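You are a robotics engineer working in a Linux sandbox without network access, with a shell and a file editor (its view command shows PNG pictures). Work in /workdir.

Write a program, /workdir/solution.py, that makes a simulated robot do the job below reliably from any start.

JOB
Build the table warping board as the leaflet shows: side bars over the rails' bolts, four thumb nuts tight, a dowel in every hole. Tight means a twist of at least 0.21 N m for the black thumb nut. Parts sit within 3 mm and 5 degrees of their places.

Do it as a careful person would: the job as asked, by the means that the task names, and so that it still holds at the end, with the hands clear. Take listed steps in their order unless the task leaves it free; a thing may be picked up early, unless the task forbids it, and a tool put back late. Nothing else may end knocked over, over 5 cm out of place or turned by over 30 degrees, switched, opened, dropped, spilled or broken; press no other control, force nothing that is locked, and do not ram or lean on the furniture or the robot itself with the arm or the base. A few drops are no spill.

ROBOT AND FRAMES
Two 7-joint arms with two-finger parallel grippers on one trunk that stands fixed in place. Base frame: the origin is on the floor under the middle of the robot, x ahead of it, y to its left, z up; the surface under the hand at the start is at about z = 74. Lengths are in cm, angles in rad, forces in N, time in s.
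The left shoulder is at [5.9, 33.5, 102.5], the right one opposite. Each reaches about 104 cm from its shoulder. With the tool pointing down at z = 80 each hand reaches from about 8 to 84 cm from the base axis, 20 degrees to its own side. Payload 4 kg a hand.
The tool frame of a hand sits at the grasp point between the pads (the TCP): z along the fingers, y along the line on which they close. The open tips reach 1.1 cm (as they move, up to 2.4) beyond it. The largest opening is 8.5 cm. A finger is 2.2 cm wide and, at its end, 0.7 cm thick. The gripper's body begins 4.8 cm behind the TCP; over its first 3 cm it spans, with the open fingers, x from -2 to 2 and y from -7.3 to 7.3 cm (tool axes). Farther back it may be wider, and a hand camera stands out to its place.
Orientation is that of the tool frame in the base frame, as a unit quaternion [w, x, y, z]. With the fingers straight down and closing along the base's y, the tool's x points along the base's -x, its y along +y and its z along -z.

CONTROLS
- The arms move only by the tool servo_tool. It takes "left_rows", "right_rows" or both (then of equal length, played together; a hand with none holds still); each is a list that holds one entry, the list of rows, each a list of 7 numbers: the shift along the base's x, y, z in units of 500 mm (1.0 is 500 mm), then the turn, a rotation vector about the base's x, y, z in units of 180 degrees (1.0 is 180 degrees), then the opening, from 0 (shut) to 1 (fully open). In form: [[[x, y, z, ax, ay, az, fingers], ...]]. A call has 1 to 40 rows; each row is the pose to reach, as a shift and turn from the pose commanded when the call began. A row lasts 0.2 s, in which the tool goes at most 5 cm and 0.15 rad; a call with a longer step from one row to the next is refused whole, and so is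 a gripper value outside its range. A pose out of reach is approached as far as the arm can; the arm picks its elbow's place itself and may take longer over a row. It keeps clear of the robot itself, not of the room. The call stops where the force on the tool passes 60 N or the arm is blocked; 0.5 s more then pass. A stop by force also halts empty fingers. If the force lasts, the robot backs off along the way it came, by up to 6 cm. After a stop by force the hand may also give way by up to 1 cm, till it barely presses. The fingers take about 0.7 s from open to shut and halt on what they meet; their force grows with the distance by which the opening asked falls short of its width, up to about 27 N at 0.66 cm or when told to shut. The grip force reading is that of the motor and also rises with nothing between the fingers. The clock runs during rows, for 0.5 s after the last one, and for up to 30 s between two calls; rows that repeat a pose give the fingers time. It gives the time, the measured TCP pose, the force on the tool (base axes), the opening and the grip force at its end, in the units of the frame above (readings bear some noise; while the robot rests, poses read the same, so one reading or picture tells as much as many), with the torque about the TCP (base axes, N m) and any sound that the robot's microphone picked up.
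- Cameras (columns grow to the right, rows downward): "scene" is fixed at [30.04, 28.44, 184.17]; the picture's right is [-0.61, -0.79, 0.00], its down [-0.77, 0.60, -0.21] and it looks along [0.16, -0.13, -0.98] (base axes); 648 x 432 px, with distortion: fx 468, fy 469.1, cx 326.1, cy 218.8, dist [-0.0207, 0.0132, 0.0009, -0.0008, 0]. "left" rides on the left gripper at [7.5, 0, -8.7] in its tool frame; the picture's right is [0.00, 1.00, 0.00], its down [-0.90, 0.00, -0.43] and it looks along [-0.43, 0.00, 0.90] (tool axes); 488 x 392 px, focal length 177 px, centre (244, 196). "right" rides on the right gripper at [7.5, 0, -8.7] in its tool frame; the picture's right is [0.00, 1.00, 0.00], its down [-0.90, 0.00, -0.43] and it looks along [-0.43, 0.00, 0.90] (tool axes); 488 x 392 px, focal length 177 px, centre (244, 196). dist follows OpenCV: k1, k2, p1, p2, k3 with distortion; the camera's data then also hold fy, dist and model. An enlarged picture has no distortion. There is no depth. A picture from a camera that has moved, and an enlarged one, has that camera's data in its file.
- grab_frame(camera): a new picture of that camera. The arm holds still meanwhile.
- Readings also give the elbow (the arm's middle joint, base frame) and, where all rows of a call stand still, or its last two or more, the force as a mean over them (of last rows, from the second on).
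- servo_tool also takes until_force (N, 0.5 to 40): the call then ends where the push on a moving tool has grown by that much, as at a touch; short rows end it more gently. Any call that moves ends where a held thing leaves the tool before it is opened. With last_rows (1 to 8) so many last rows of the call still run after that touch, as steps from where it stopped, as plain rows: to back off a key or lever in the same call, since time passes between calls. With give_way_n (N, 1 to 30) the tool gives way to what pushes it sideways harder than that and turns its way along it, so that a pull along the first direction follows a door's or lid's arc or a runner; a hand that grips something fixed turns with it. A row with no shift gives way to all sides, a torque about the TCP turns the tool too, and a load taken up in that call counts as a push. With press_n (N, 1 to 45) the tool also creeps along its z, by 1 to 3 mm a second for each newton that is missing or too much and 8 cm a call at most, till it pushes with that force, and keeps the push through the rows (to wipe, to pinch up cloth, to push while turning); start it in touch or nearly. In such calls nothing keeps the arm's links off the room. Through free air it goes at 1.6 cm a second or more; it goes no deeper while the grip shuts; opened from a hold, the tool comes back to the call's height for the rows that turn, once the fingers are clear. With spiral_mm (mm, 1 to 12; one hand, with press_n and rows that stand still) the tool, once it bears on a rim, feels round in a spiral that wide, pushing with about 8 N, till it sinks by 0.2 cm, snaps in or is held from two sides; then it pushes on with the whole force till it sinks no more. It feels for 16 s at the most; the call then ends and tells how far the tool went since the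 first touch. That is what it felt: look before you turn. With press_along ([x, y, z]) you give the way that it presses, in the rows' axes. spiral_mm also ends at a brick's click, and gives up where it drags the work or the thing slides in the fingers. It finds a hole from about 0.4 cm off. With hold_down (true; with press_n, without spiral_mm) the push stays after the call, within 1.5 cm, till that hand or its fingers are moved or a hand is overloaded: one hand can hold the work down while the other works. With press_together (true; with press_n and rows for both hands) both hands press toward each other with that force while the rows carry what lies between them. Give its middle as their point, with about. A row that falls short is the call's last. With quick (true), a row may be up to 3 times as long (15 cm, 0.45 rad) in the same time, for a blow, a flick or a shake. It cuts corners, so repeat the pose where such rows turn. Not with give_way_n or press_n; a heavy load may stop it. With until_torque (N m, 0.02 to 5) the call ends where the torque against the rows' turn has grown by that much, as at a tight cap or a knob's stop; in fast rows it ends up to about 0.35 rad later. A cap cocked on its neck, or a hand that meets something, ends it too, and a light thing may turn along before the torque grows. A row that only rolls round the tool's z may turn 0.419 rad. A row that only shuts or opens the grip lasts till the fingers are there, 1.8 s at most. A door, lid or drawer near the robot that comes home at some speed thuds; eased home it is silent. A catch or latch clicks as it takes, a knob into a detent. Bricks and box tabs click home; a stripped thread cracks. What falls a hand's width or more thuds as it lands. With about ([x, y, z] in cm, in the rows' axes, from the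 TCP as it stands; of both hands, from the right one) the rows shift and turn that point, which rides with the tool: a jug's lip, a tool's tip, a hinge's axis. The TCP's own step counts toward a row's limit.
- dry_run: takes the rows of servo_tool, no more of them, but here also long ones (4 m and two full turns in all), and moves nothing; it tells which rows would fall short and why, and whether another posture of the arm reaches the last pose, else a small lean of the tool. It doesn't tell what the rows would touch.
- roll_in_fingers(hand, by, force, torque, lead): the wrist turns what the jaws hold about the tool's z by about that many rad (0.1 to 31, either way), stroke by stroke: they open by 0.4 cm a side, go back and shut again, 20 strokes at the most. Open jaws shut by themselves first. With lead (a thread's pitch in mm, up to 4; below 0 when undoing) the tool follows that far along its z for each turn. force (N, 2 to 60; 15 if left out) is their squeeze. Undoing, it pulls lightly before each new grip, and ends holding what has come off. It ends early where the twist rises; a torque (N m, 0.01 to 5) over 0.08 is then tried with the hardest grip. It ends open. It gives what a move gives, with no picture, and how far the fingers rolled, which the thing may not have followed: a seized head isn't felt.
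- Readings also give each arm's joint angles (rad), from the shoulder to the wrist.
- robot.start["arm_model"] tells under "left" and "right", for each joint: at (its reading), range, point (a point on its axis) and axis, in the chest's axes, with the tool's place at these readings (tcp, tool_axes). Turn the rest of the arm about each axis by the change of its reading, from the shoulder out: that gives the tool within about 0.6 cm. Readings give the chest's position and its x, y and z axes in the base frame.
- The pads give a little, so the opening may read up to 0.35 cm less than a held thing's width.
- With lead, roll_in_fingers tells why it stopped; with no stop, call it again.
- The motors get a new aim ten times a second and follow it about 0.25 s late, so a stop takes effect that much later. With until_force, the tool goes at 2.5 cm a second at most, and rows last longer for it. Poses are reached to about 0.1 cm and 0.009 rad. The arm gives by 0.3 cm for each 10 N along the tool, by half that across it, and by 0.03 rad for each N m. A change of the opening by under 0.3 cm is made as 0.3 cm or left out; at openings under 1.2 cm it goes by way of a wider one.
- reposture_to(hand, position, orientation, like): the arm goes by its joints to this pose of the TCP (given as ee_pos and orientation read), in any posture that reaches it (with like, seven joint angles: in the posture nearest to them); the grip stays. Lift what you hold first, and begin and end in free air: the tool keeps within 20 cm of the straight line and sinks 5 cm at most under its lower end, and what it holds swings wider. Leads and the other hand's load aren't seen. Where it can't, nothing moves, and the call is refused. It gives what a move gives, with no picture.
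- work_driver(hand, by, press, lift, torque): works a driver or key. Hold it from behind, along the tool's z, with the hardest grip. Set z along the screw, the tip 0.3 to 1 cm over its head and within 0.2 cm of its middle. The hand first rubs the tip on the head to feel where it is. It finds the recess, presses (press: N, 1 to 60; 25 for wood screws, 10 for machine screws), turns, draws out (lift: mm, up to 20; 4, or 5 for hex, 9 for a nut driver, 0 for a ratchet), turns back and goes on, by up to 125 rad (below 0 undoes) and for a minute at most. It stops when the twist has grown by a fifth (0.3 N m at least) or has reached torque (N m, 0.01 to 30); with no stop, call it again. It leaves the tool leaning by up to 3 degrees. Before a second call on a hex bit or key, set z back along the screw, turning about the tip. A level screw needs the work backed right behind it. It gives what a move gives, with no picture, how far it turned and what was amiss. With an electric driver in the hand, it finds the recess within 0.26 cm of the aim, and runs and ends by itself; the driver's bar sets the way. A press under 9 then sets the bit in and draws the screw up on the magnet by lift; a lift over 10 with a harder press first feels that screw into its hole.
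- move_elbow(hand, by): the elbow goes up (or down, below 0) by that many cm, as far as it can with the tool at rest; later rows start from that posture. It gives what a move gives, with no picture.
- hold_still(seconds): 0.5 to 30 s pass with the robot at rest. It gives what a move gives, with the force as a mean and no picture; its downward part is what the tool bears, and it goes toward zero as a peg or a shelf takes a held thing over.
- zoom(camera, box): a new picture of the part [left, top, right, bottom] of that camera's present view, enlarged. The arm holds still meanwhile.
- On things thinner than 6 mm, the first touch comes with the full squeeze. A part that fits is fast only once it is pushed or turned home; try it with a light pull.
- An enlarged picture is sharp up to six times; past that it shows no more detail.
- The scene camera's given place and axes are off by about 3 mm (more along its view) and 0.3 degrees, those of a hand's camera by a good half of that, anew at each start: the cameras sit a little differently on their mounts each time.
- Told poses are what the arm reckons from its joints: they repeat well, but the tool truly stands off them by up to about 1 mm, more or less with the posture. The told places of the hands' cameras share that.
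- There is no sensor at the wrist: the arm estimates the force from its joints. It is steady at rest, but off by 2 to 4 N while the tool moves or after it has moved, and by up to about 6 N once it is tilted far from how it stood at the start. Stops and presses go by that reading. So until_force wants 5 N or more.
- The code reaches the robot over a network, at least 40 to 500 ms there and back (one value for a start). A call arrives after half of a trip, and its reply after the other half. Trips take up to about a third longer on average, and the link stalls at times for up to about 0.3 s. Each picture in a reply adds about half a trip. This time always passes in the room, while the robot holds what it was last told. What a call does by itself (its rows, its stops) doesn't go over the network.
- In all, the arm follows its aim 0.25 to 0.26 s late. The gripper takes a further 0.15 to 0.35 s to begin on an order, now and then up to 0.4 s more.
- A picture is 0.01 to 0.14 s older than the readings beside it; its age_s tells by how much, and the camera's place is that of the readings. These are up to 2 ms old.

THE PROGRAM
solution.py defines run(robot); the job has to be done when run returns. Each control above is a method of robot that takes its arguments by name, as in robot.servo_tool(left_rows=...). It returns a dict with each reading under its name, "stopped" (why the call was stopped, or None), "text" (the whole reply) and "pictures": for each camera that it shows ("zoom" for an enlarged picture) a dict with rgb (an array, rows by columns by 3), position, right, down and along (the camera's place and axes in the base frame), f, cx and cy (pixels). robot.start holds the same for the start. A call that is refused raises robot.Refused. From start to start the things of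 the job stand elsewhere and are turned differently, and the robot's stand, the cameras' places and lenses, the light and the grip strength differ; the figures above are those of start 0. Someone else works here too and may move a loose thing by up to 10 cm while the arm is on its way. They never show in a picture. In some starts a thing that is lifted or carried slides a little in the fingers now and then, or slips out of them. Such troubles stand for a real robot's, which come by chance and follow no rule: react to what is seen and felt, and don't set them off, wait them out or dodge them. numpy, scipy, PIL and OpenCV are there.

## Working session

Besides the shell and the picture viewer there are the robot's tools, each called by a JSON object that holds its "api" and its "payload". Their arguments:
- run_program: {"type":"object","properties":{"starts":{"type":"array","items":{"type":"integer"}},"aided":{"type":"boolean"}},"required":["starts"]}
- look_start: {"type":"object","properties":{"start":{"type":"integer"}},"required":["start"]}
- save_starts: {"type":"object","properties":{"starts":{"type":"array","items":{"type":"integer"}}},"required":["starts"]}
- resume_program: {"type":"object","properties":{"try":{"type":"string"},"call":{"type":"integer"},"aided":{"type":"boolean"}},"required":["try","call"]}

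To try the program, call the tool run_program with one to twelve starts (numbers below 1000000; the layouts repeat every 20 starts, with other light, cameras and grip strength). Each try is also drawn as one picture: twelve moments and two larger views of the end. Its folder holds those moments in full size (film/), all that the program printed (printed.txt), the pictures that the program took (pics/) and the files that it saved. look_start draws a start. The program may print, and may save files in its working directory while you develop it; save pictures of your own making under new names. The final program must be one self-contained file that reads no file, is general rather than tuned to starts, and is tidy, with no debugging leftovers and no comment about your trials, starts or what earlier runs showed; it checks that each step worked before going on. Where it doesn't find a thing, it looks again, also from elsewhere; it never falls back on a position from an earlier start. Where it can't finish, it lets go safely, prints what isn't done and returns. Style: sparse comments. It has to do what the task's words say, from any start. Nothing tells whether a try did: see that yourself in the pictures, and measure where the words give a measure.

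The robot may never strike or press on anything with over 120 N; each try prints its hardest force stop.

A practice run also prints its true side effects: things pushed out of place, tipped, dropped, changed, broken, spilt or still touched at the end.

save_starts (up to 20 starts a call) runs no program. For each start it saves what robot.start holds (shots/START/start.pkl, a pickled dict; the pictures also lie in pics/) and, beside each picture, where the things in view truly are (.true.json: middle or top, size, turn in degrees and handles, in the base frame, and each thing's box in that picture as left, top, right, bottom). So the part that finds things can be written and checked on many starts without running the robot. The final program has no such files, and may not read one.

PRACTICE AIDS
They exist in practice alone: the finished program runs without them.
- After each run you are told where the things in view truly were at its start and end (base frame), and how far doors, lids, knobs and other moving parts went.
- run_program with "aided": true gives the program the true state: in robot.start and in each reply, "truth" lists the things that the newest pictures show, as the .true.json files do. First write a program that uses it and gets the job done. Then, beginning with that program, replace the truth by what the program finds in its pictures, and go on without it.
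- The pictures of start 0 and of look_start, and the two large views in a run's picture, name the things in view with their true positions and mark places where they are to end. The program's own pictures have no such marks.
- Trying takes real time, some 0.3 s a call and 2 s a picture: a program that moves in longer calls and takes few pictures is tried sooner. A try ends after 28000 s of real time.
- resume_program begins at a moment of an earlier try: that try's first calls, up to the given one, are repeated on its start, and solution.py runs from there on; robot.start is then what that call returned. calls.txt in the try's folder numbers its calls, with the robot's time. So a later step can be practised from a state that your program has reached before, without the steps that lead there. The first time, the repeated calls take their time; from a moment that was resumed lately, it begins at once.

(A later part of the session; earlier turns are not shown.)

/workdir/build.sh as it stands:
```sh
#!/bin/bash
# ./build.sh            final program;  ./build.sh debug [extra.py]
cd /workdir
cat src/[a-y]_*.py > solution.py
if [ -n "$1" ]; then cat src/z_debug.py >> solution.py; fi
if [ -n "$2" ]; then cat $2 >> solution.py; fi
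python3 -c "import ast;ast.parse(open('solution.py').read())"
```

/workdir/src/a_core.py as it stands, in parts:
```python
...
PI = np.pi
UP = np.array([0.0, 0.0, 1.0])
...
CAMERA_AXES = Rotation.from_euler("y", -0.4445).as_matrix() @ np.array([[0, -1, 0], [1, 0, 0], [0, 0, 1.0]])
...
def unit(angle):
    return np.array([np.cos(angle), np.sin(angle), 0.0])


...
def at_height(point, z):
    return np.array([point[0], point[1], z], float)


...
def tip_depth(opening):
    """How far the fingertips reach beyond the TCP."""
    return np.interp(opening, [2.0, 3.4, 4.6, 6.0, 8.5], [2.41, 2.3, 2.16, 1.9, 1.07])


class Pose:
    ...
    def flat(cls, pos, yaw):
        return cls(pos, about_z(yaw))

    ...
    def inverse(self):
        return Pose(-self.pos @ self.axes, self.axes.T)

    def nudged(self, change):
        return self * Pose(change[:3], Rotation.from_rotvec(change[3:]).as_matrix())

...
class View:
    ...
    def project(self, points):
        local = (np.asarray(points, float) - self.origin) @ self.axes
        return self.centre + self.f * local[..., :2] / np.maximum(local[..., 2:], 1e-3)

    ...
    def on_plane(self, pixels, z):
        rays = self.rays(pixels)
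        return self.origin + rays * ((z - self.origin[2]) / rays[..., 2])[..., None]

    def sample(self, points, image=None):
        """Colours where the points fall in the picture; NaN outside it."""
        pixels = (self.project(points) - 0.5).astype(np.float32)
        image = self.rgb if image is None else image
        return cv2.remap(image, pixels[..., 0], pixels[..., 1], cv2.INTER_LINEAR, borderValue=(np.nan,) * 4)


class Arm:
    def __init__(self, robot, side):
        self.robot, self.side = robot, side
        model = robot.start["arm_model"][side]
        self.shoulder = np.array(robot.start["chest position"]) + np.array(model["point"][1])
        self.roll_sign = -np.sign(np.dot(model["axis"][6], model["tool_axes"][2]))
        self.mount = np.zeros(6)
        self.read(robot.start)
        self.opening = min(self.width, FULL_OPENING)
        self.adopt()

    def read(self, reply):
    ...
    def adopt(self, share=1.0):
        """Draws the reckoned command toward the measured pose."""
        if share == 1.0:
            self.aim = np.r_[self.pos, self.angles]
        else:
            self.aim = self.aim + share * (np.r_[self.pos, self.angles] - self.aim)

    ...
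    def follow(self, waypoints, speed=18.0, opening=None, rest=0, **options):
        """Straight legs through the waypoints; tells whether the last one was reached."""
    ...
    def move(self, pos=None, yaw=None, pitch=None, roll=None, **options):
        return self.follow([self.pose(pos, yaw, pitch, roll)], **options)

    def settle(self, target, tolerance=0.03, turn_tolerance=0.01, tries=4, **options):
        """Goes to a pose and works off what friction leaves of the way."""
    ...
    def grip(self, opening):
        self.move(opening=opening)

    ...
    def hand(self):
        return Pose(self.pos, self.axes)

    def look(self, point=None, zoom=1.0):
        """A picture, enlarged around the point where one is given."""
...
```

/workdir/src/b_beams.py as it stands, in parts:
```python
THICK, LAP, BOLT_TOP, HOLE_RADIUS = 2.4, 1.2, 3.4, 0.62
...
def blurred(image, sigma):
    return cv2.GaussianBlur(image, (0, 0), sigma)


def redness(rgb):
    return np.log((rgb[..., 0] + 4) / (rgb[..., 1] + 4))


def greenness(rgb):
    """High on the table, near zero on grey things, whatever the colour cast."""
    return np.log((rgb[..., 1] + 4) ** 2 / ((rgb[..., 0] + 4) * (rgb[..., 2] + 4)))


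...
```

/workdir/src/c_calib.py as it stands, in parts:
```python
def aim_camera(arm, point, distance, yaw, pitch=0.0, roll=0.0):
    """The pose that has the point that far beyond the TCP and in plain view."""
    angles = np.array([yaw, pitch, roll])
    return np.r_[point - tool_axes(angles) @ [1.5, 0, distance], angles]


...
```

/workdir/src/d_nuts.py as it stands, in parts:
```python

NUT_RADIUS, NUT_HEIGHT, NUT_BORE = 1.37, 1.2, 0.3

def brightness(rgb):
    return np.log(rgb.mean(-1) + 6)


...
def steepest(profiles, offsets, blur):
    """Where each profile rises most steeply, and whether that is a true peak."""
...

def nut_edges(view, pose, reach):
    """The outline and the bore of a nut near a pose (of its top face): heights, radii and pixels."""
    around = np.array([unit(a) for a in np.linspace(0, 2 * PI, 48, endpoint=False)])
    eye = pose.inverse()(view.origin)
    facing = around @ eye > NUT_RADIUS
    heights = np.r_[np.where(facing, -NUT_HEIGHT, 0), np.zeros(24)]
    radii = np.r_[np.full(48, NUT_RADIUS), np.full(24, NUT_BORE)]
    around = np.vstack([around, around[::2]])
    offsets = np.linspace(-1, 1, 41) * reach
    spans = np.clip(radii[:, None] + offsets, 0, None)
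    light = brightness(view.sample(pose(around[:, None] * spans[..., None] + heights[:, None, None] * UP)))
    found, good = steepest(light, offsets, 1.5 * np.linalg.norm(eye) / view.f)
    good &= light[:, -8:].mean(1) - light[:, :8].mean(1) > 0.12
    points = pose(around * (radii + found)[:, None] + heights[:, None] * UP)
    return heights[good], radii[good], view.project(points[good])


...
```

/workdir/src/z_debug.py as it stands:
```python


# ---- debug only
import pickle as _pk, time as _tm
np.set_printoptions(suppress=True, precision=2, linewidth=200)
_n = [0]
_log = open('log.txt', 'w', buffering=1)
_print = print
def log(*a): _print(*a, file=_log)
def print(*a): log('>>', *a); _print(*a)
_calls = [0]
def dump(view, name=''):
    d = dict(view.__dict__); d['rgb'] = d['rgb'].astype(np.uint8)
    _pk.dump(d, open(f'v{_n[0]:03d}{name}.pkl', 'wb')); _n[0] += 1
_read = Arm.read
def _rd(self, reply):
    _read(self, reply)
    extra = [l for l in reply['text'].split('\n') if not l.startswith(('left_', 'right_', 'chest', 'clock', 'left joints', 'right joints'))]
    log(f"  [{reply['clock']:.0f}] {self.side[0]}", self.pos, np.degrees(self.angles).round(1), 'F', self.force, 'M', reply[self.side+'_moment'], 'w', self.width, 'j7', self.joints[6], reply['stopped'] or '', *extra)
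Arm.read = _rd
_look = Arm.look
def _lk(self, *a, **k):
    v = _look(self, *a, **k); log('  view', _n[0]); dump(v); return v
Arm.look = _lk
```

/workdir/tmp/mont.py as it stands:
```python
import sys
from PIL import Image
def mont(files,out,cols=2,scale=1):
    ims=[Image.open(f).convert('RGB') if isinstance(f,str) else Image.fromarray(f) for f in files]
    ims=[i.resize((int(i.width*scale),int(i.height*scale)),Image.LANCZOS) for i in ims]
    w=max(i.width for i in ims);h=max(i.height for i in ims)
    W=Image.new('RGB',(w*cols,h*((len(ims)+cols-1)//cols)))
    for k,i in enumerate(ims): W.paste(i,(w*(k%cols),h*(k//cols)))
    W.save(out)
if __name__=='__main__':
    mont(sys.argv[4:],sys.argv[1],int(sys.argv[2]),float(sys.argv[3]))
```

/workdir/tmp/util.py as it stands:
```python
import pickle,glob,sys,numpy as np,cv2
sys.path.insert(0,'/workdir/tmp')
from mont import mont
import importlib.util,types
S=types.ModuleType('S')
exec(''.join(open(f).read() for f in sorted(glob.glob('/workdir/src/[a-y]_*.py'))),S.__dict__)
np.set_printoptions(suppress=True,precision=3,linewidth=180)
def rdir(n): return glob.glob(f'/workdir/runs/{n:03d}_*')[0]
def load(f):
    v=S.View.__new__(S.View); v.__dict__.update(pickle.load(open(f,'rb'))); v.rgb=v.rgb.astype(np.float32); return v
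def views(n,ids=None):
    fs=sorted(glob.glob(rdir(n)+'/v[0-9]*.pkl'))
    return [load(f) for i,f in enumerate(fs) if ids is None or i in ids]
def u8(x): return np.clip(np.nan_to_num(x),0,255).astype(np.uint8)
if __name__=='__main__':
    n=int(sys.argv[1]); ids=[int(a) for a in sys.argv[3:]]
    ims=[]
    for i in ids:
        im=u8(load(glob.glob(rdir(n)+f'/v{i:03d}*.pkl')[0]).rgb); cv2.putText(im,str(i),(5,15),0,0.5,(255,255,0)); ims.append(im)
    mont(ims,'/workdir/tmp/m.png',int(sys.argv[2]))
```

{"api": "resume_program", "payload": {"try": "010_start0", "call": 106, "aided": true}}

```text
start 0: the program crashed; ended at 178 s after 4 calls; force stops 0; side effects: none; picture: runs/011_start0/film.png
truly, at the start (base frame, cm): head rail middle [59.4, 15.5, 75.7], turned -90.0 degrees; foot rail middle [48.0, 40.4, 76.3], turned -3.0 degrees; side bar middle [48.4, 47.4, 75.8], turned -93.0 degrees; side bar middle [48.7, 54.4, 75.8], turned -93.0 degrees; birch dowel middle [49.5, -10.8, 80.3], turned -90.0 degrees; birch dowel middle [49.5, -15.3, 80.3], turned -90.0 degrees; birch dowel middle [49.5, -19.8, 80.3], turned -90.0 degrees; birch dowel middle [49.5, -24.3, 80.3], turned -90.0 degrees; birch dowel middle [54.0, -10.8, 80.3], turned -90.0 degrees; birch dowel middle [54.0, -15.3, 80.3], turned -90.0 degrees; birch dowel middle [54.0, -19.8, 80.3], turned -90.0 degrees; birch dowel middle [54.0, -24.3, 80.3], turned -90.0 degrees; birch dowel middle [58.5, -10.8, 80.3], turned -90.0 degrees; birch dowel middle [58.5, -15.3, 80.3], turned -90.0 degrees; birch dowel middle [58.5, -19.8, 80.3], turned -90.0 degrees; birch dowel middle [58.5, -24.3, 80.3], turned -90.0 degrees
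truly, at the end (base frame, cm): head rail middle [56.0, 13.9, 75.7], turned -90.0 degrees; foot rail middle [32.0, 13.9, 75.7], turned -90.0 degrees; side bar middle [44.0, -2.1, 75.2], turned -90.0 degrees; side bar middle [44.0, 30.0, 75.2], turned -90.0 degrees; birch dowel middle [49.5, -10.8, 80.3], turned -90.0 degrees; birch dowel middle [49.5, -15.3, 80.3], turned -90.0 degrees; birch dowel middle [49.5, -19.8, 80.3], turned -90.0 degrees; birch dowel middle [49.5, -24.3, 80.3], turned -90.0 degrees; birch dowel middle [54.0, -10.8, 80.3], turned -90.0 degrees; birch dowel middle [54.0, -15.3, 80.3], turned -90.0 degrees; birch dowel middle [54.0, -19.8, 80.3], turned -90.0 degrees; birch dowel middle [54.0, -24.3, 80.3], turned -90.0 degrees; birch dowel middle [58.5, -10.8, 80.3], turned -90.0 degrees; birch dowel middle [58.5, -15.3, 80.3], turned -90.0 degrees; birch dowel middle [58.5, -19.8, 80.3], turned -90.0 degrees; birch dowel middle [58.5, -24.3, 80.3], turned -90.0 degrees
Traceback (most recent call last):
  File "solution.py", line 600, in run
    b=calibrate(R,Pose.flat([44,-2.1,74],0)); print(R.mount,b.pos)
  File "solution.py", line 465, in calibrate
    view = arm.look(middle, 2.2)
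  File "solution.py", line 592, in _lk
    v = _look(self, *a, **k); log('  view', _n[0]); dump(v); return v
  File "solution.py", line 232, in look
    lens = self.robot.start["pictures"][self.side]
           ~~~~~~~~~~~~~~~~~~~~~~~~~~~~^^^^^^^^^^^
KeyError: 'right'
```

```bash
cd /workdir && python3 - <<'EOF'
s=open('src/a_core.py').read()
s=s.replace('''        self.mount = np.zeros(6)
''','''        self.lens = robot.start["pictures"].get(side) or robot.grab_frame(camera=side)["pictures"][side]
        self.mount = np.zeros(6)
''')
s=s.replace('''            lens = self.robot.start["pictures"][self.side]
''','''            lens = self.lens
''')
open('src/a_core.py','w').write(s)
EOF
./build.sh d tmp/t4.py
```

```text
(no output)
```

{"api": "resume_program", "payload": {"try": "010_start0", "call": 106, "aided": true}}

```text
start 0: the program crashed; ended at 214 s after 26 calls; force stops 0; side effects: none; picture: runs/012_start0/film.png
truly, at the start (base frame, cm): head rail middle [59.4, 15.5, 75.7], turned -90.0 degrees; foot rail middle [48.0, 40.4, 76.3], turned -3.0 degrees; side bar middle [48.4, 47.4, 75.8], turned -93.0 degrees; side bar middle [48.7, 54.4, 75.8], turned -93.0 degrees; birch dowel middle [49.5, -10.8, 80.3], turned -90.0 degrees; birch dowel middle [49.5, -15.3, 80.3], turned -90.0 degrees; birch dowel middle [49.5, -19.8, 80.3], turned -90.0 degrees; birch dowel middle [49.5, -24.3, 80.3], turned -90.0 degrees; birch dowel middle [54.0, -10.8, 80.3], turned -90.0 degrees; birch dowel middle [54.0, -15.3, 80.3], turned -90.0 degrees; birch dowel middle [54.0, -19.8, 80.3], turned -90.0 degrees; birch dowel middle [54.0, -24.3, 80.3], turned -90.0 degrees; birch dowel middle [58.5, -10.8, 80.3], turned -90.0 degrees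; birch dowel middle [58.5, -15.3, 80.3], turned -90.0 degrees; birch dowel middle [58.5, -19.8, 80.3], turned -90.0 degrees; birch dowel middle [58.5, -24.3, 80.3], turned -90.0 degrees
truly, at the end (base frame, cm): head rail middle [56.0, 13.9, 75.7], turned -90.0 degrees; foot rail middle [32.0, 13.9, 75.7], turned -90.0 degrees; side bar middle [44.0, -2.1, 75.2], turned -90.0 degrees; side bar middle [44.0, 30.0, 75.2], turned -90.0 degrees; birch dowel middle [49.5, -10.8, 80.3], turned -90.0 degrees; birch dowel middle [49.5, -15.3, 80.3], turned -90.0 degrees; birch dowel middle [49.5, -19.8, 80.3], turned -90.0 degrees; birch dowel middle [49.5, -24.3, 80.3], turned -90.0 degrees; birch dowel middle [54.0, -10.8, 80.3], turned -90.0 degrees; birch dowel middle [54.0, -15.3, 80.3], turned -90.0 degrees; birch dowel middle [54.0, -19.8, 80.3], turned -90.0 degrees; birch dowel middle [54.0, -24.3, 80.3], turned -90.0 degrees; birch dowel middle [58.5, -10.8, 80.3], turned -90.0 degrees; birch dowel middle [58.5, -15.3, 80.3], turned -90.0 degrees; birch dowel middle [58.5, -19.8, 80.3], turned -90.0 degrees; birch dowel middle [58.5, -24.3, 80.3], turned -90.0 degrees
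[ 0.16 -0.07  0.06  0.    0.    0.  ] [43.99 -2.04 74.02]
[ 40.71 -15.16  76.21] 1.155050718436409 0.9791666666666666 1.0
Traceback (most recent call last):
  File "solution.py", line 607, in run
    p,a,c=fit_nut(vs,Pose.flat(P[0],0),np.array([1,1,.5,.2,.2,.01]))
                               ~^^^
IndexError: index 0 is out of bounds for axis 0 with size 0
```

```bash
cd /workdir && python3 tmp/util.py 12 4 7 8 9 10; cat runs/012_start0/calls.txt | tail -8 | cut -c1-150
```

```text
125 202.2 s servo_tool
126 202.5 s zoom
127 205.9 s servo_tool
128 206.2 s zoom
129 209.6 s servo_tool
130 209.9 s zoom
131 213.3 s servo_tool
132 213.7 s zoom
```

View /workdir/tmp/m.png

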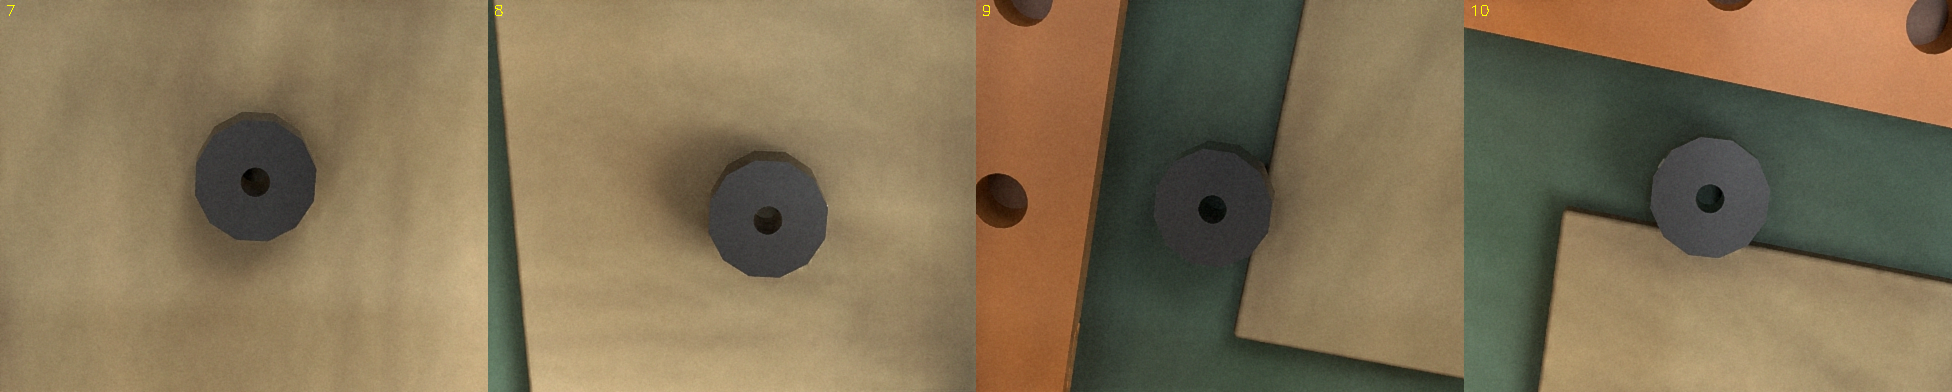

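```bash
cd /workdir && python3 - <<'EOF'
s=open('src/d_nuts.py').read()
i=s.index('def nut_edges')
s=s[:i]+'''def tint(rgb):
    """Colour as brightness and two hues, scaled so that 1 is a clear difference."""
    return np.stack([brightness(rgb) / 0.25, redness(rgb) / 0.14, greenness(rgb) / 0.22], -1)


def nut_edges(view, pose, reach):
    """The rim and the bore of a nut's top face near a pose: their radii and pixels."""
    around = np.array([unit(a) for a in np.linspace(0, 2 * PI, 48, endpoint=False)])
    pixel = np.linalg.norm(view.origin - pose.pos) / view.f
    colours = tint(blurred(view.rgb, 1.2))
    face = np.nanmedian(view.sample(pose(around[:, None] * [[0.6], [0.75], [0.9]]), colours), (0, 1))
    foreign = np.tanh(np.sum((colours - face) ** 2, -1))
    radii = np.r_[np.full(48, NUT_RADIUS), np.full(24, NUT_BORE)]
    outward = np.where(radii > 1, 1, -1)[:, None]
    around = np.vstack([around, around[::2]])
    offsets = np.linspace(-1, 1, 41) * (reach + 2 * pixel)
    profiles = view.sample(pose(around[:, None] * np.clip(radii[:, None] + outward * offsets, 0, None)[..., None]), foreign)
    found, good = steepest(profiles, offsets, 1.5 * pixel)
    good &= profiles[:, -12:].mean(1) - profiles[:, :8].mean(1) > 0.2
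    return radii[good], view.project(pose(around * (radii + outward[:, 0] * found)[:, None]))[good]


def fit_nut(views, pose, freedom, reaches=(0.4, 0.2, 0.1)):
    """Refines the pose of a nut's top face; also gives the shares of its rim and bore that were seen."""
    start, change = pose, np.zeros(6)
    for reach in reaches:
        seen = [(view, *nut_edges(view, pose, reach)) for view in views]

        def errors(values):
            trial, misses = start.nudged(values), []
            for view, radii, pixels in seen:
                eye, rays = trial.inverse()(view.origin), view.rays(pixels) @ trial.axes
                misses.append(np.linalg.norm(eye[:2] - rays[:, :2] * eye[2] / rays[:, 2:], axis=1) - radii)
            return np.concatenate(misses)

        def costs(values):
            scaled = errors(values) / (0.3 * reach)
            return np.r_[np.sign(scaled) * np.sqrt(np.log1p(scaled ** 2)), values / freedom]

        change = least_squares(costs, change, max_nfev=25).x
        pose = start.nudged(change)
    e = errors(change); r = np.concatenate([radii for _, radii, _ in seen]); log('nut', np.median(e[r>1]), np.median(e[r<1]))
    radii = np.concatenate([radii for _, radii, _ in seen])[np.abs(errors(change)) < 0.08]
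    return pose, np.sum(radii > 1) / 48 / len(views), np.sum(radii < 1) / 24 / len(views)
'''
open('src/d_nuts.py','w').write(s)
u=open('tmp/util.py').read()
u=u.replace("np.set_printoptions","S.log=print\nnp.set_printoptions")
open('tmp/util.py','w').write(u)
EOF
cat > tmp/a7.py <<'EOF'
from util import *
vs=views(12,[7,8,9,10])
for pair,g in ((vs[:2],[40.6,-15.1,76]),(vs[2:],[38,-7,75.8])):
    # triangulate darkest point first
    c=[v.on_plane(np.array(p),g[2]) for v,p in zip(pair,([[255,182],[280,220]] if g[0]>40 else [[236,209],[246,199]]))]
    print(c)
    p,a,b=S.fit_nut(pair,S.Pose.flat(np.mean(c,0),0),np.array([1,1,.5,.2,.2,.01])); print(p.pos,p.axes[:,2],a,b)
# tray corner in views 9,10 / run 9 view 8
def tri(obs):
    A=np.zeros((3,3));B=np.zeros(3)
    for v,u in obs:
        r=v.rays(np.array(u,float)); r/=np.linalg.norm(r); M=np.eye(3)-np.outer(r,r); A+=M;B+=M@v.origin
    return np.linalg.solve(A,B)
print('tray corner',tri([(vs[2],[261,335]),(vs[3],[101,212])]))
v=views(9,[8])[0]
cv2.imwrite('m.png',cv2.resize(u8(v.rgb)[:,:,::-1],None,fx=2,fy=2))
EOF
cd tmp; python3 a7.py
```

```text
[array([ 40.652, -15.16 ,  76.   ]), array([ 40.722, -15.193,  76.   ])]
nut -0.008644055040012089 0.0433903598301269
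[ 40.703 -15.163  76.117] [ 0.015 -0.017  1.   ] 1.0 1.0
[array([37.957, -6.713, 75.8  ]), array([37.888, -6.746, 75.8  ])]
nut -0.007772881250734054 0.050493384904919364
[37.908 -6.753 75.669] [-0.034  0.075  0.997] 1.0 1.0
tray corner [34.556 -8.011 74.56 ]
```

```bash
cd /workdir && sed -i 's/NUT_RADIUS, NUT_HEIGHT, NUT_BORE = 1.37, 1.2, 0.3/NUT_RADIUS, NUT_HEIGHT, NUT_BORE = 1.365, 1.5, 0.34/' src/d_nuts.py
cat > tmp/t4.py <<'EOF'


def run(robot):
    L=Arm(robot,'left'); R=Arm(robot,'right')
    R.mount=np.array(MOUNT)
    nut=Pose.flat([40.703,-15.163,76.1],0)
    b=Pose.flat([43.99,-2.04,74.02],0)
    bolt=b([-12,0,BOLT_TOP])
    yaw=PI
    R.follow([aim_camera(R,bolt,14,yaw)])
    R.follow([aim_camera(R,bolt,5,yaw)],opening=4.4); R.look(bolt,6)
    R.move(at_height(R.pos,90))
    yaw=1.5*PI
    g=nut.pos+(tip_depth(2.7)-1.1)*UP
    R.move(at_height(g,90),yaw)
    R.move(g+4*UP,yaw); R.look(nut.pos,5)
    R.settle(R.pose(g),speed=6)
    R.look(nut.pos,5)
    R.grip(0); R.move(g+4*UP)
    v=R.look(R.hand([0,0,1.3]),5)
    p,a,c=fit_nut([v],Pose.flat(R.hand([0,0,1.3]),0),np.array([.3,.1,.2,.02,.02,.01]))
    print(R.width,R.hand.inverse()(p.pos),a,c)
    t=bolt+(1.25+1.5+0.6)*UP
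    R.move(t+3*UP,PI); R.settle(R.pose(t))
    R.look(R.hand([0,0,1.3]),5)
    R.move(t-2*UP,speed=1,until_force=5)
    print('touch',R.pos-bolt,R.force)
    R.look(R.hand([0,0,1.3]),5)
    r=robot.roll_in_fingers(hand='right',by=12,force=15,torque=0.25,lead=1.0); R.read(r); R.adopt(); print(r['text'][-900:]); print(list(r))
    R.look(R.hand([0,0,1.3]),5)
EOF
python3 - <<'EOF'
import sys; sys.path.insert(0,'/workdir/tmp')
from util import *
v=views(12,[8])[0]
m=np.r_[(v.origin-v.tcp)@v.tool-S.CAMERA_PLACE, S.Rotation.from_matrix(v.tool.T@v.axes@S.CAMERA_AXES.T).as_rotvec()]
s=open('/workdir/tmp/t4.py').read().replace('MOUNT',str(m.round(5).tolist())); open('/workdir/tmp/t4.py','w').write(s); print(m.round(5).tolist())
EOF
./build.sh d tmp/t4.py
```

```text
[0.15577, -0.07117, 0.06473, 0.00112, 0.00212, 0.0003]
```

{"api": "resume_program", "payload": {"try": "012_start0", "call": 131, "aided": true}}

```text
start 0: the program ran to its end; ended at 290 s after 22 calls; force stops 0; side effects: none; picture: runs/013_start0/film.png
truly, at the start (base frame, cm): head rail middle [59.4, 15.5, 75.7], turned -90.0 degrees; foot rail middle [48.0, 40.4, 76.3], turned -3.0 degrees; side bar middle [48.4, 47.4, 75.8], turned -93.0 degrees; side bar middle [48.7, 54.4, 75.8], turned -93.0 degrees; birch dowel middle [49.5, -10.8, 80.3], turned -90.0 degrees; birch dowel middle [49.5, -15.3, 80.3], turned -90.0 degrees; birch dowel middle [49.5, -19.8, 80.3], turned -90.0 degrees; birch dowel middle [49.5, -24.3, 80.3], turned -90.0 degrees; birch dowel middle [54.0, -10.8, 80.3], turned -90.0 degrees; birch dowel middle [54.0, -15.3, 80.3], turned -90.0 degrees; birch dowel middle [54.0, -19.8, 80.3], turned -90.0 degrees; birch dowel middle [54.0, -24.3,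 80.3], turned -90.0 degrees; birch dowel middle [58.5, -10.8, 80.3], turned -90.0 degrees; birch dowel middle [58.5, -15.3, 80.3], turned -90.0 degrees; birch dowel middle [58.5, -19.8, 80.3], turned -90.0 degrees; birch dowel middle [58.5, -24.3, 80.3], turned -90.0 degrees
truly, at the end (base frame, cm): head rail middle [56.0, 13.9, 75.7], turned -90.0 degrees; foot rail middle [31.9, 13.8, 75.7], turned -90.0 degrees; side bar middle [43.9, -2.1, 75.2], turned -90.0 degrees; side bar middle [44.0, 29.9, 75.2], turned -90.0 degrees; birch dowel middle [49.5, -10.8, 80.3], turned -90.0 degrees; birch dowel middle [49.5, -15.3, 80.3], turned -90.0 degrees; birch dowel middle [49.5, -19.8, 80.3], turned -90.0 degrees; birch dowel middle [49.5, -24.3, 80.3], turned -90.0 degrees; birch dowel middle [54.0, -10.8, 80.3], turned -90.0 degrees; birch dowel middle [54.0, -15.3, 80.3], turned -90.0 degrees; birch dowel middle [54.0, -19.8, 80.3], turned -90.0 degrees; birch dowel middle [54.0, -24.3, 80.3], turned -90.0 degrees; birch dowel middle [58.5, -10.8, 80.3], turned -90.0 degrees; birch dowel middle [58.5, -15.3, 80.3], turned -90.0 degrees; birch dowel middle [58.5, -19.8, 80.3], turned -90.0 degrees; birch dowel middle [58.5, -24.3, 80.3], turned -90.0 degrees
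2.71 [-0.08 -0.01  1.36] 0.2916666666666667 0.8333333333333334
touch [-0.    0.    2.36] [1.4 0.3 0.1]
clock: 289.4
left_ee_pos: [39.96, 50.0, 101.97]
left_orientation: [0.002, 1.0, -0.001, 0.002]
left_ft_force: [0.6, 0.1, -0.1]
left_mean force: [0.54, 0.06, -0.14]
left_moment: [-0.04, 0.13, -0.1]
left_gripper_width: 5.64
left_grasp_force: 0.0
left_joint angles: [-0.571, 0.206, -0.12, 1.717, 0.021, 1.218, 0.447]
left_elbow: [12.9, 37.99, 143.69]
right_ee_pos: [31.9, -2.18, 79.6]
right_orientation: [0.002, -0.281, 0.96, 0.003]
right_ft_force: [1.6, -0.8, 0.6]
right_mean force: [1.69, -0.69, 0.46]
right_moment: [0.27, 0.29, -0.12]
right_gripper_width: 4.13
right_grasp_force: 0.0
right_joint angles: [1.381, 0.696, 0.75, 2.014, -0.737, 0.716, -2.735]
right_elbow: [11.81, -6.29, 134.49]
chest position: [-0.0, 0.01, 102.5]
chest axes: [[1.0, 0.0, 0.0], [0.0, 1.0, 0.0], [0.0, 0.0, 1.0]]
fingers rolled: 12.008
strokes: 5
['stopped', 'text', 'clock', 'left_ee_pos', 'left_orientation', 'left_ft_force', 'left_mean force', 'left_moment', 'left_gripper_width', 'left_grasp_force', 'left_joint angles', 'left_elbow', 'right_ee_pos', 'right_orientation', 'right_ft_force', 'right_mean force', 'right_moment', 'right_gripper_width', 'right_grasp_force', 'right_joint angles', 'right_elbow', 'chest position', 'chest axes', 'fingers rolled', 'strokes', 'truth', 'pictures']
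```

```bash
cd /workdir && python3 tmp/util.py 13 4 0 1 2 3 4 5 6; tail -12 runs/013_start0/log.txt | grep "^  "| cut -c1-250;  tail -4 runs/013_start0/calls.txt; grep "^  \[" runs/013_start0/log.txt | tail -4 | cut -c1-300
```

```text
  view 6
150 240.1 s servo_tool
151 240.4 s zoom
152 289.4 s roll_in_fingers
153 289.8 s zoom
  [236] r [31.97 -2.08 83.85] [180.1  -0.    0.1] F [ 1.  -1.7 -1.3] M [0.41, 0.04, -0.05] w 2.71 j7 -1.232 
  [237] r [32.01 -2.03 80.77] [180.3   0.    0. ] F [ 1.2 -1.  -0.3] M [0.28, 0.14, 0.02] w 2.71 j7 -1.264 
  [240] r [31.99 -2.04 79.78] [180.3  -0.1   0.1] F [1.4 0.3 0.1] M [-0.07, 0.21, 0.03] w 2.71 j7 -1.276 stopped in row 7 (right hand): the force on the tool changed by as much as was asked; the commanded pose now lies on the row's line, as far along as the tool got stopped in row 7 (right hand): th
  [289] r [31.9  -2.18 79.6 ] [32.6 -0.3  0.3] F [ 1.6 -0.8  0.6] M [0.27, 0.29, -0.12] w 4.13 j7 -2.735  fingers rolled: 12.008 strokes: 5
```

View /workdir/tmp/m.png

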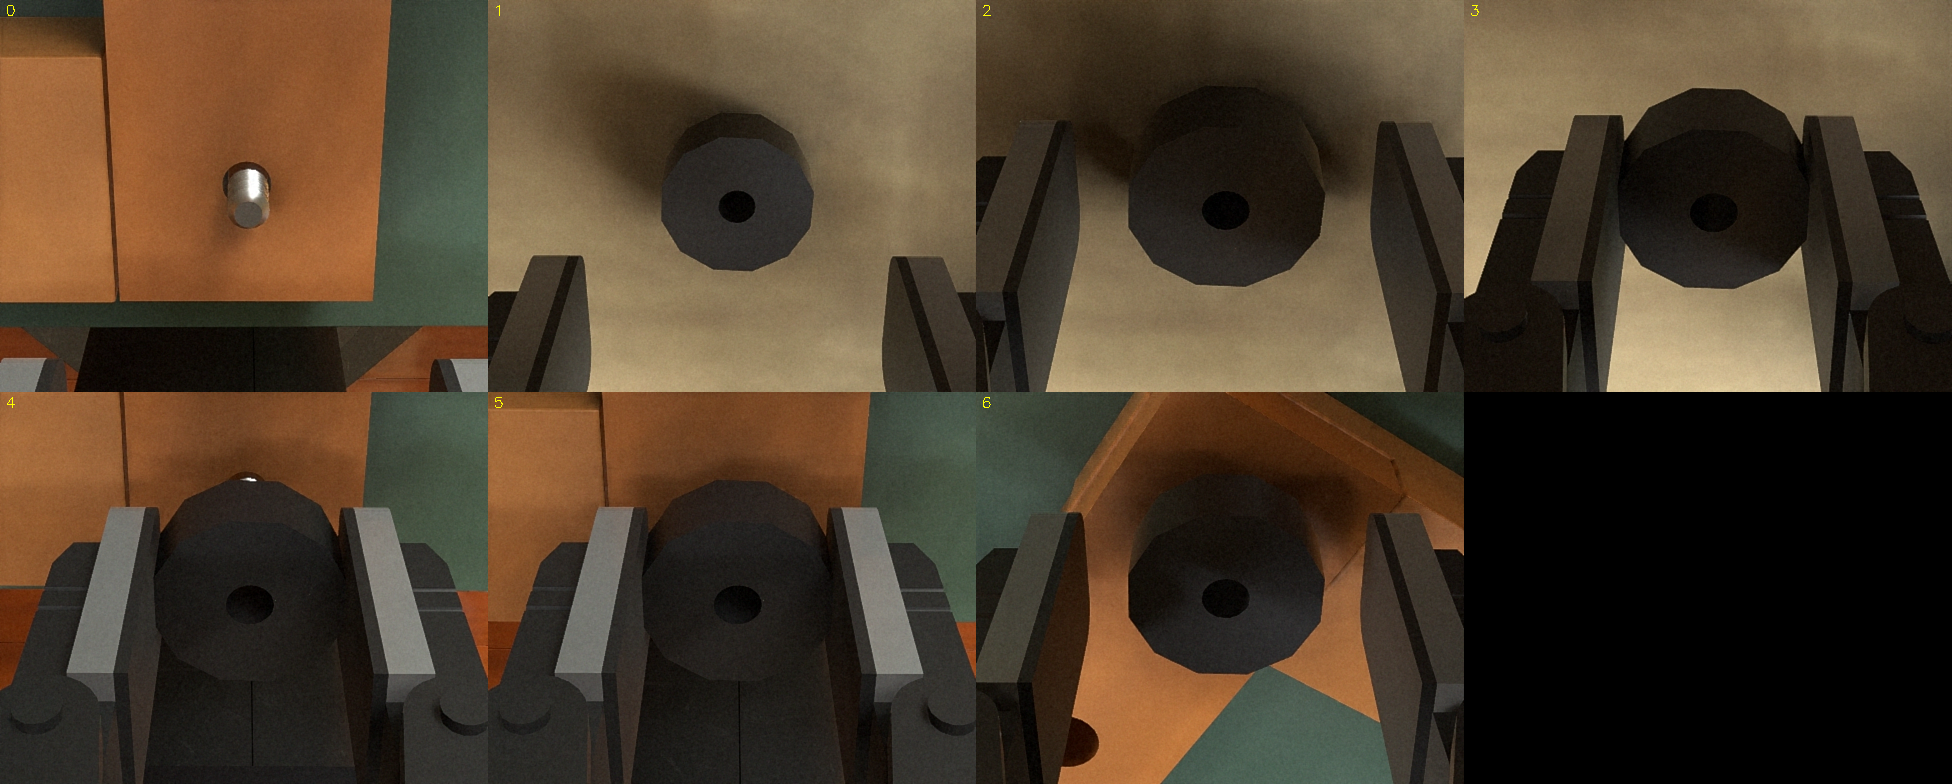

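```bash
cd /workdir && cat > tmp/t5.py <<'EOF'


def run(robot):
    L=Arm(robot,'left'); R=Arm(robot,'right')
    R.mount=np.array([0.15577, -0.07117, 0.06473, 0.00112, 0.00212, 0.0003])
    def seen():
        v=R.look(R.hand([0,0,1.3]),5)
        p,a,c=fit_nut([v],Pose.flat(R.hand([0,0,1.3]),0),np.array([.3,.3,.3,.02,.02,.01])); print(p.pos,a,c)
    seen()
    for k in range(3):
        r=robot.roll_in_fingers(hand='right',by=31 if k==0 else 6,force=15,torque=0.3,lead=1.0); R.read(r); R.adopt()
        print(R.pos,r['stopped'],r['text'].split('chest axes')[1][55:],r['clock'])
        seen()
EOF
./build.sh d tmp/t5.py
```

```text
(no output)
```

{"api": "resume_program", "payload": {"try": "013_start0", "call": 152, "aided": true}}

```text
start 0: the program ran to its end; ended at 417 s after 9 calls; force stops 0; side effects: none; picture: runs/014_start0/film.png
truly, at the start (base frame, cm): head rail middle [59.4, 15.5, 75.7], turned -90.0 degrees; foot rail middle [48.0, 40.4, 76.3], turned -3.0 degrees; side bar middle [48.4, 47.4, 75.8], turned -93.0 degrees; side bar middle [48.7, 54.4, 75.8], turned -93.0 degrees; birch dowel middle [49.5, -10.8, 80.3], turned -90.0 degrees; birch dowel middle [49.5, -15.3, 80.3], turned -90.0 degrees; birch dowel middle [49.5, -19.8, 80.3], turned -90.0 degrees; birch dowel middle [49.5, -24.3, 80.3], turned -90.0 degrees; birch dowel middle [54.0, -10.8, 80.3], turned -90.0 degrees; birch dowel middle [54.0, -15.3, 80.3], turned -90.0 degrees; birch dowel middle [54.0, -19.8, 80.3], turned -90.0 degrees; birch dowel middle [54.0, -24.3, 80.3], turned -90.0 degrees; birch dowel middle [58.5, -10.8, 80.3], turned -90.0 degrees; birch dowel middle [58.5, -15.3, 80.3], turned -90.0 degrees; birch dowel middle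 [58.5, -19.8, 80.3], turned -90.0 degrees; birch dowel middle [58.5, -24.3, 80.3], turned -90.0 degrees
truly, at the end (base frame, cm): head rail middle [56.0, 13.9, 75.7], turned -90.0 degrees; foot rail middle [32.0, 13.8, 75.7], turned -91.0 degrees; side bar middle [43.8, -2.2, 75.2], turned -90.0 degrees; side bar middle [44.1, 29.9, 75.2], turned -90.0 degrees; birch dowel middle [49.5, -10.8, 80.3], turned -90.0 degrees; birch dowel middle [49.5, -15.3, 80.3], turned -90.0 degrees; birch dowel middle [49.5, -19.8, 80.3], turned -90.0 degrees; birch dowel middle [49.5, -24.3, 80.3], turned -90.0 degrees; birch dowel middle [54.0, -10.8, 80.3], turned -90.0 degrees; birch dowel middle [54.0, -15.3, 80.3], turned -90.0 degrees; birch dowel middle [54.0, -19.8, 80.3], turned -90.0 degrees; birch dowel middle [54.0, -24.3, 80.3], turned -90.0 degrees; birch dowel middle [58.5, -10.8, 80.3], turned -90.0 degrees; birch dowel middle [58.5, -15.3, 80.3], turned -90.0 degrees; birch dowel middle [58.5, -19.8, 80.3], turned -90.0 degrees; birch dowel middle [58.5, -24.3, 80.3], turned -90.0 degrees
[31.99 -2.09 78.07] 0.3333333333333333 0.5833333333333334
[31.88 -2.17 79.53] None ingers rolled: 12.915
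strokes: 5 351.4
[31.93 -2.17 77.91] 0.7291666666666666 1.0
[31.79 -2.17 79.51] None ingers rolled: 6.004
strokes: 3 383.6
[31.9  -2.13 77.81] 0.4583333333333333 0.625
[31.79 -2.18 79.48] None ingers rolled: 6.004
strokes: 3 416.7
[31.81 -2.18 77.86] 0.08333333333333333 0.5
```

```bash
cd /workdir && python3 tmp/util.py 14 4 0 1 2 3; grep "^  \[" runs/014_start0/log.txt | cut -c1-400; cat runs/014_start0/printed.txt | tail -5; ls runs/014_start0
```

```text
  [289] l [ 39.96  50.   101.97] [179.9   0.2   0.2] F [ 0.6  0.1 -0.1] M [-0.04, 0.13, -0.1] w 5.64 j7 0.447  fingers rolled: 12.008 strokes: 5
  [289] r [31.89 -2.15 79.59] [32.6 -0.3  0.3] F [ 1.6 -0.8  0.6] M [0.27, 0.29, -0.12] w 4.13 j7 -2.735  fingers rolled: 12.008 strokes: 5
  [351] r [31.88 -2.17 79.53] [12.6 -0.1 -0.5] F [ 1.9 -0.8 -0.4] M [0.02, 0.33, -0.04] w 4.13 j7 -3.018  fingers rolled: 12.915 strokes: 5
  [384] r [31.79 -2.17 79.51] [28.7  0.1 -0.3] F [ 2.6 -0.7 -0.5] M [0.13, 0.37, -0.04] w 3.91 j7 -2.782  fingers rolled: 6.004 strokes: 3
  [417] r [31.79 -2.18 79.48] [44.6  0.3  0.4] F [ 0.7  0.5 -1.2] M [0.03, 0.14, -0.05] w 3.91 j7 -2.548  fingers rolled: 6.004 strokes: 3
strokes: 3 383.6
[31.9  -2.13 77.81] 0.4583333333333333 0.625
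[31.79 -2.18 79.48] None ingers rolled: 6.004
strokes: 3 416.7
[31.81 -2.18 77.86] 0.08333333333333333 0.5
calls.txt
film
film.png
log.txt
pics
printed.txt
solution.py
v000.pkl
v001.pkl
v002.pkl
v003.pkl
```

View /workdir/tmp/m.png

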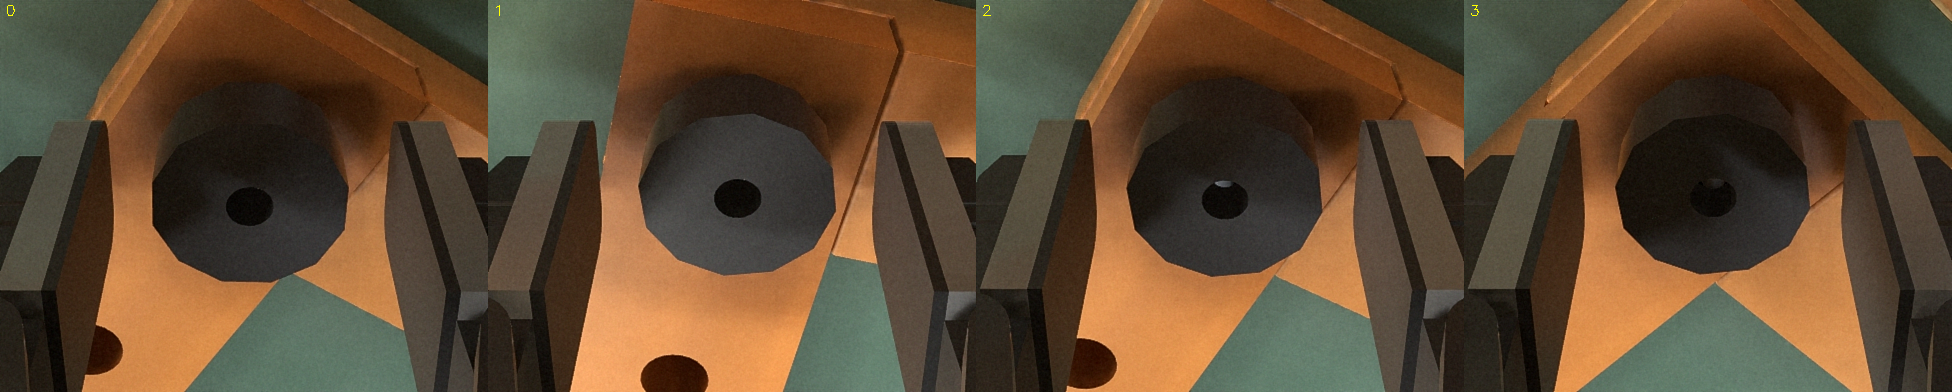

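View /workdir/runs/014_start0/film.png

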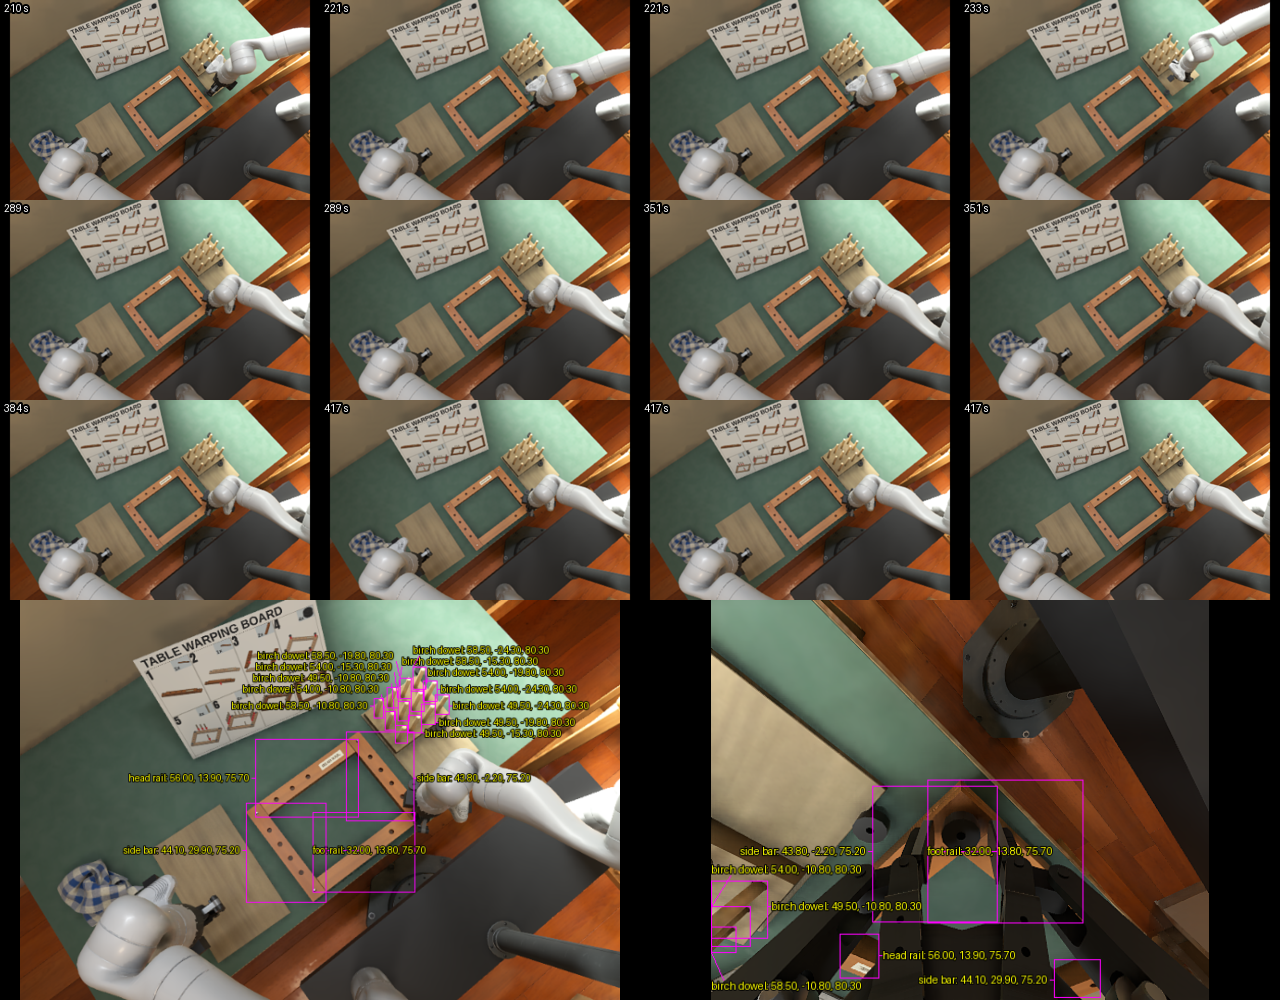

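```bash
cd /workdir && cat runs/014_start0/calls.txt | tail -10; cat > tmp/t5.py <<'EOF'


def run(robot):
    L=Arm(robot,'left'); R=Arm(robot,'right')
    log(robot.start['text'], list(robot.start))
    R.mount=np.array([0.15577, -0.07117, 0.06473, 0.00112, 0.00212, 0.0003])
    R.move(yaw=R.aim[3]+2.9,opening=4.2)
    R.settle(R.pose([31.96,-2.12,79.0]))
    out=[]
    for k in range(4):
        R.move(yaw=R.aim[3]-0.05,rest=3); out.append(R.reply['right_moment'][2])
    print('free',out)
    R.grip(0); out=[]
    for k in range(24):
        R.move(yaw=R.aim[3]-0.1,rest=3); out.append((R.reply['right_moment'][2],R.width))
        if k%3==0: R.look(R.hand([0,0,1.3]),3)
        if abs(out[-1][0])>0.55: break
    print(out)
EOF
./build.sh d tmp/t5.py
```

```text
152 289.4 s roll_in_fingers
153 289.7 s grab_frame
154 290.2 s grab_frame
155 290.7 s zoom
156 351.4 s roll_in_fingers
157 351.8 s zoom
158 383.6 s roll_in_fingers
159 383.9 s zoom
160 416.7 s roll_in_fingers
161 417.0 s zoom
```

{"api": "resume_program", "payload": {"try": "014_start0", "call": 156, "aided": true}}

```text
start 0: the program ran to its end; ended at 416 s after 45 calls; force stops 0; side effects: wb knob3 is still touched; picture: runs/015_start0/film.png
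truly, at the start (base frame, cm): head rail middle [59.4, 15.5, 75.7], turned -90.0 degrees; foot rail middle [48.0, 40.4, 76.3], turned -3.0 degrees; side bar middle [48.4, 47.4, 75.8], turned -93.0 degrees; side bar middle [48.7, 54.4, 75.8], turned -93.0 degrees; birch dowel middle [49.5, -10.8, 80.3], turned -90.0 degrees; birch dowel middle [49.5, -15.3, 80.3], turned -90.0 degrees; birch dowel middle [49.5, -19.8, 80.3], turned -90.0 degrees; birch dowel middle [49.5, -24.3, 80.3], turned -90.0 degrees; birch dowel middle [54.0, -10.8, 80.3], turned -90.0 degrees; birch dowel middle [54.0, -15.3, 80.3], turned -90.0 degrees; birch dowel middle [54.0, -19.8, 80.3], turned -90.0 degrees; birch dowel middle [54.0, -24.3, 80.3], turned -90.0 degrees; birch dowel middle [58.5, -10.8, 80.3], turned -90.0 degrees; birch dowel middle [58.5, -15.3, 80.3], turned -90.0 degrees; birch dowel middle [58.5, -19.8, 80.3], turned -90.0 degrees; birch dowel middle [58.5, -24.3, 80.3], turned -90.0 degrees
truly, at the end (base frame, cm): head rail middle [56.0, 13.9, 75.7], turned -90.0 degrees; foot rail middle [32.1, 13.9, 75.7], turned -90.0 degrees; side bar middle [44.1, -2.1, 75.2], turned -90.0 degrees; side bar middle [44.1, 29.9, 75.2], turned -90.0 degrees; birch dowel middle [49.5, -10.8, 80.3], turned -90.0 degrees; birch dowel middle [49.5, -15.3, 80.3], turned -90.0 degrees; birch dowel middle [49.5, -19.8, 80.3], turned -90.0 degrees; birch dowel middle [49.5, -24.3, 80.3], turned -90.0 degrees; birch dowel middle [54.0, -10.8, 80.3], turned -90.0 degrees; birch dowel middle [54.0, -15.3, 80.3], turned -90.0 degrees; birch dowel middle [54.0, -19.8, 80.3], turned -90.0 degrees; birch dowel middle [54.0, -24.3, 80.3], turned -90.0 degrees; birch dowel middle [58.5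, -10.8, 80.3], turned -90.0 degrees; birch dowel middle [58.5, -15.3, 80.3], turned -90.0 degrees; birch dowel middle [58.5, -19.8, 80.3], turned -90.0 degrees; birch dowel middle [58.5, -24.3, 80.3], turned -90.0 degrees
free [-0.13, -0.12, -0.23, -0.13]
[(-0.12, 2.81), (-0.12, 2.81), (0.01, 2.81), (-0.13, 2.81), (-0.02, 2.81), (-0.09, 2.81), (-0.04, 2.81), (0.08, 2.81), (-0.1, 2.81), (-0.05, 2.81), (-0.08, 2.81), (-0.06, 2.81), (-0.08, 2.81), (-0.09, 2.81), (-0.13, 2.81), (-0.06, 2.81), (-0.02, 2.81), (-0.16, 2.81), (0.0, 2.81), (-0.12, 2.81), (-0.01, 2.81), (-0.12, 2.81), (-0.02, 2.81), (0.01, 2.81)]
```

```bash
cd /workdir && sed -n 3,32p runs/015_start0/log.txt | cut -c1-400;  python3 tmp/util.py 15 4 0 2 4 7
```

```text
clock: 351.4
left_ee_pos: [39.96, 50.0, 101.97]
left_orientation: [0.002, 1.0, -0.001, 0.002]
left_ft_force: [0.6, 0.5, -0.7]
left_mean force: [0.6, 0.45, -0.77]
left_moment: [-0.09, 0.3, 0.02]
left_gripper_width: 5.64
left_grasp_force: 0.0
left_joint angles: [-0.571, 0.206, -0.12, 1.717, 0.021, 1.218, 0.447]
left_elbow: [12.9, 38.0, 143.71]
right_ee_pos: [31.85, -2.15, 79.5]
right_orientation: [0.001, -0.11, 0.994, -0.004]
right_ft_force: [1.9, -0.8, -0.4]
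right_mean force: [1.84, -1.05, -0.36]
right_moment: [0.02, 0.33, -0.04]
right_gripper_width: 4.13
right_grasp_force: 0.1
right_joint angles: [1.461, 0.749, 0.874, 2.009, -0.817, 0.784, -3.018]
right_elbow: [9.91, -4.3, 132.99]
chest position: [-0.0, 0.01, 102.5]
chest axes: [[1.0, 0.0, 0.0], [0.0, 1.0, 0.0], [0.0, 0.0, 1.0]]
fingers rolled: 12.915
strokes: 5 ['stopped', 'text', 'clock', 'left_ee_pos', 'left_orientation', 'left_ft_force', 'left_mean force', 'left_moment', 'left_gripper_width', 'left_grasp_force', 'left_joint angles', 'left_elbow', 'right_ee_pos', 'right_orientation', 'right_ft_force', 'right_mean force', 'right_moment', 'right_gripper_width', 'right_grasp_force', 'right_joint angles', 'right_elbow', 'chest position', 'chest 
  [357] r [31.81 -2.09 79.43] [178.6  -0.1   0.2] F [1.4 0.6 0.2] M [-0.09, 0.21, -0.1] w 4.13 j7 -0.754 
  [358] r [31.92 -2.16 78.97] [178.4  -0.2   0.2] F [ 2.3 -0.9  0.3] M [0.13, 0.41, -0.07] w 4.13 j7 -0.752 
  [360] r [32.01 -2.05 78.99] [178.9  -0.1   0.2] F [ 2.1 -0.9 -0.2] M [0.22, 0.32, -0.05] w 4.13 j7 -0.745 
  [360] r [31.9  -2.16 78.97] [178.9   0.1  -0.2] F [ 2.1  0.1 -1.3] M [0.0, 0.41, 0.03] w 4.13 j7 -0.744 
  [362] r [31.98 -2.07 79.01] [179.   -0.1   0.2] F [ 2.   0.6 -0.6] M [0.0, 0.35, -0.06] w 4.13 j7 -0.745 
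  [364] r [31.95 -2.2  79.03] [178.6   0.    0. ] F [1.5 1.3 0.8] M [-0.1, 0.28, -0.04] w 4.13 j7 -0.747 
  [366] r [31.88 -2.19 78.97] [175.6   0.    0. ] F [ 1.6  0.7 -0.9] M [0.01, 0.3, -0.13] w 4.13 j7 -0.784 
```

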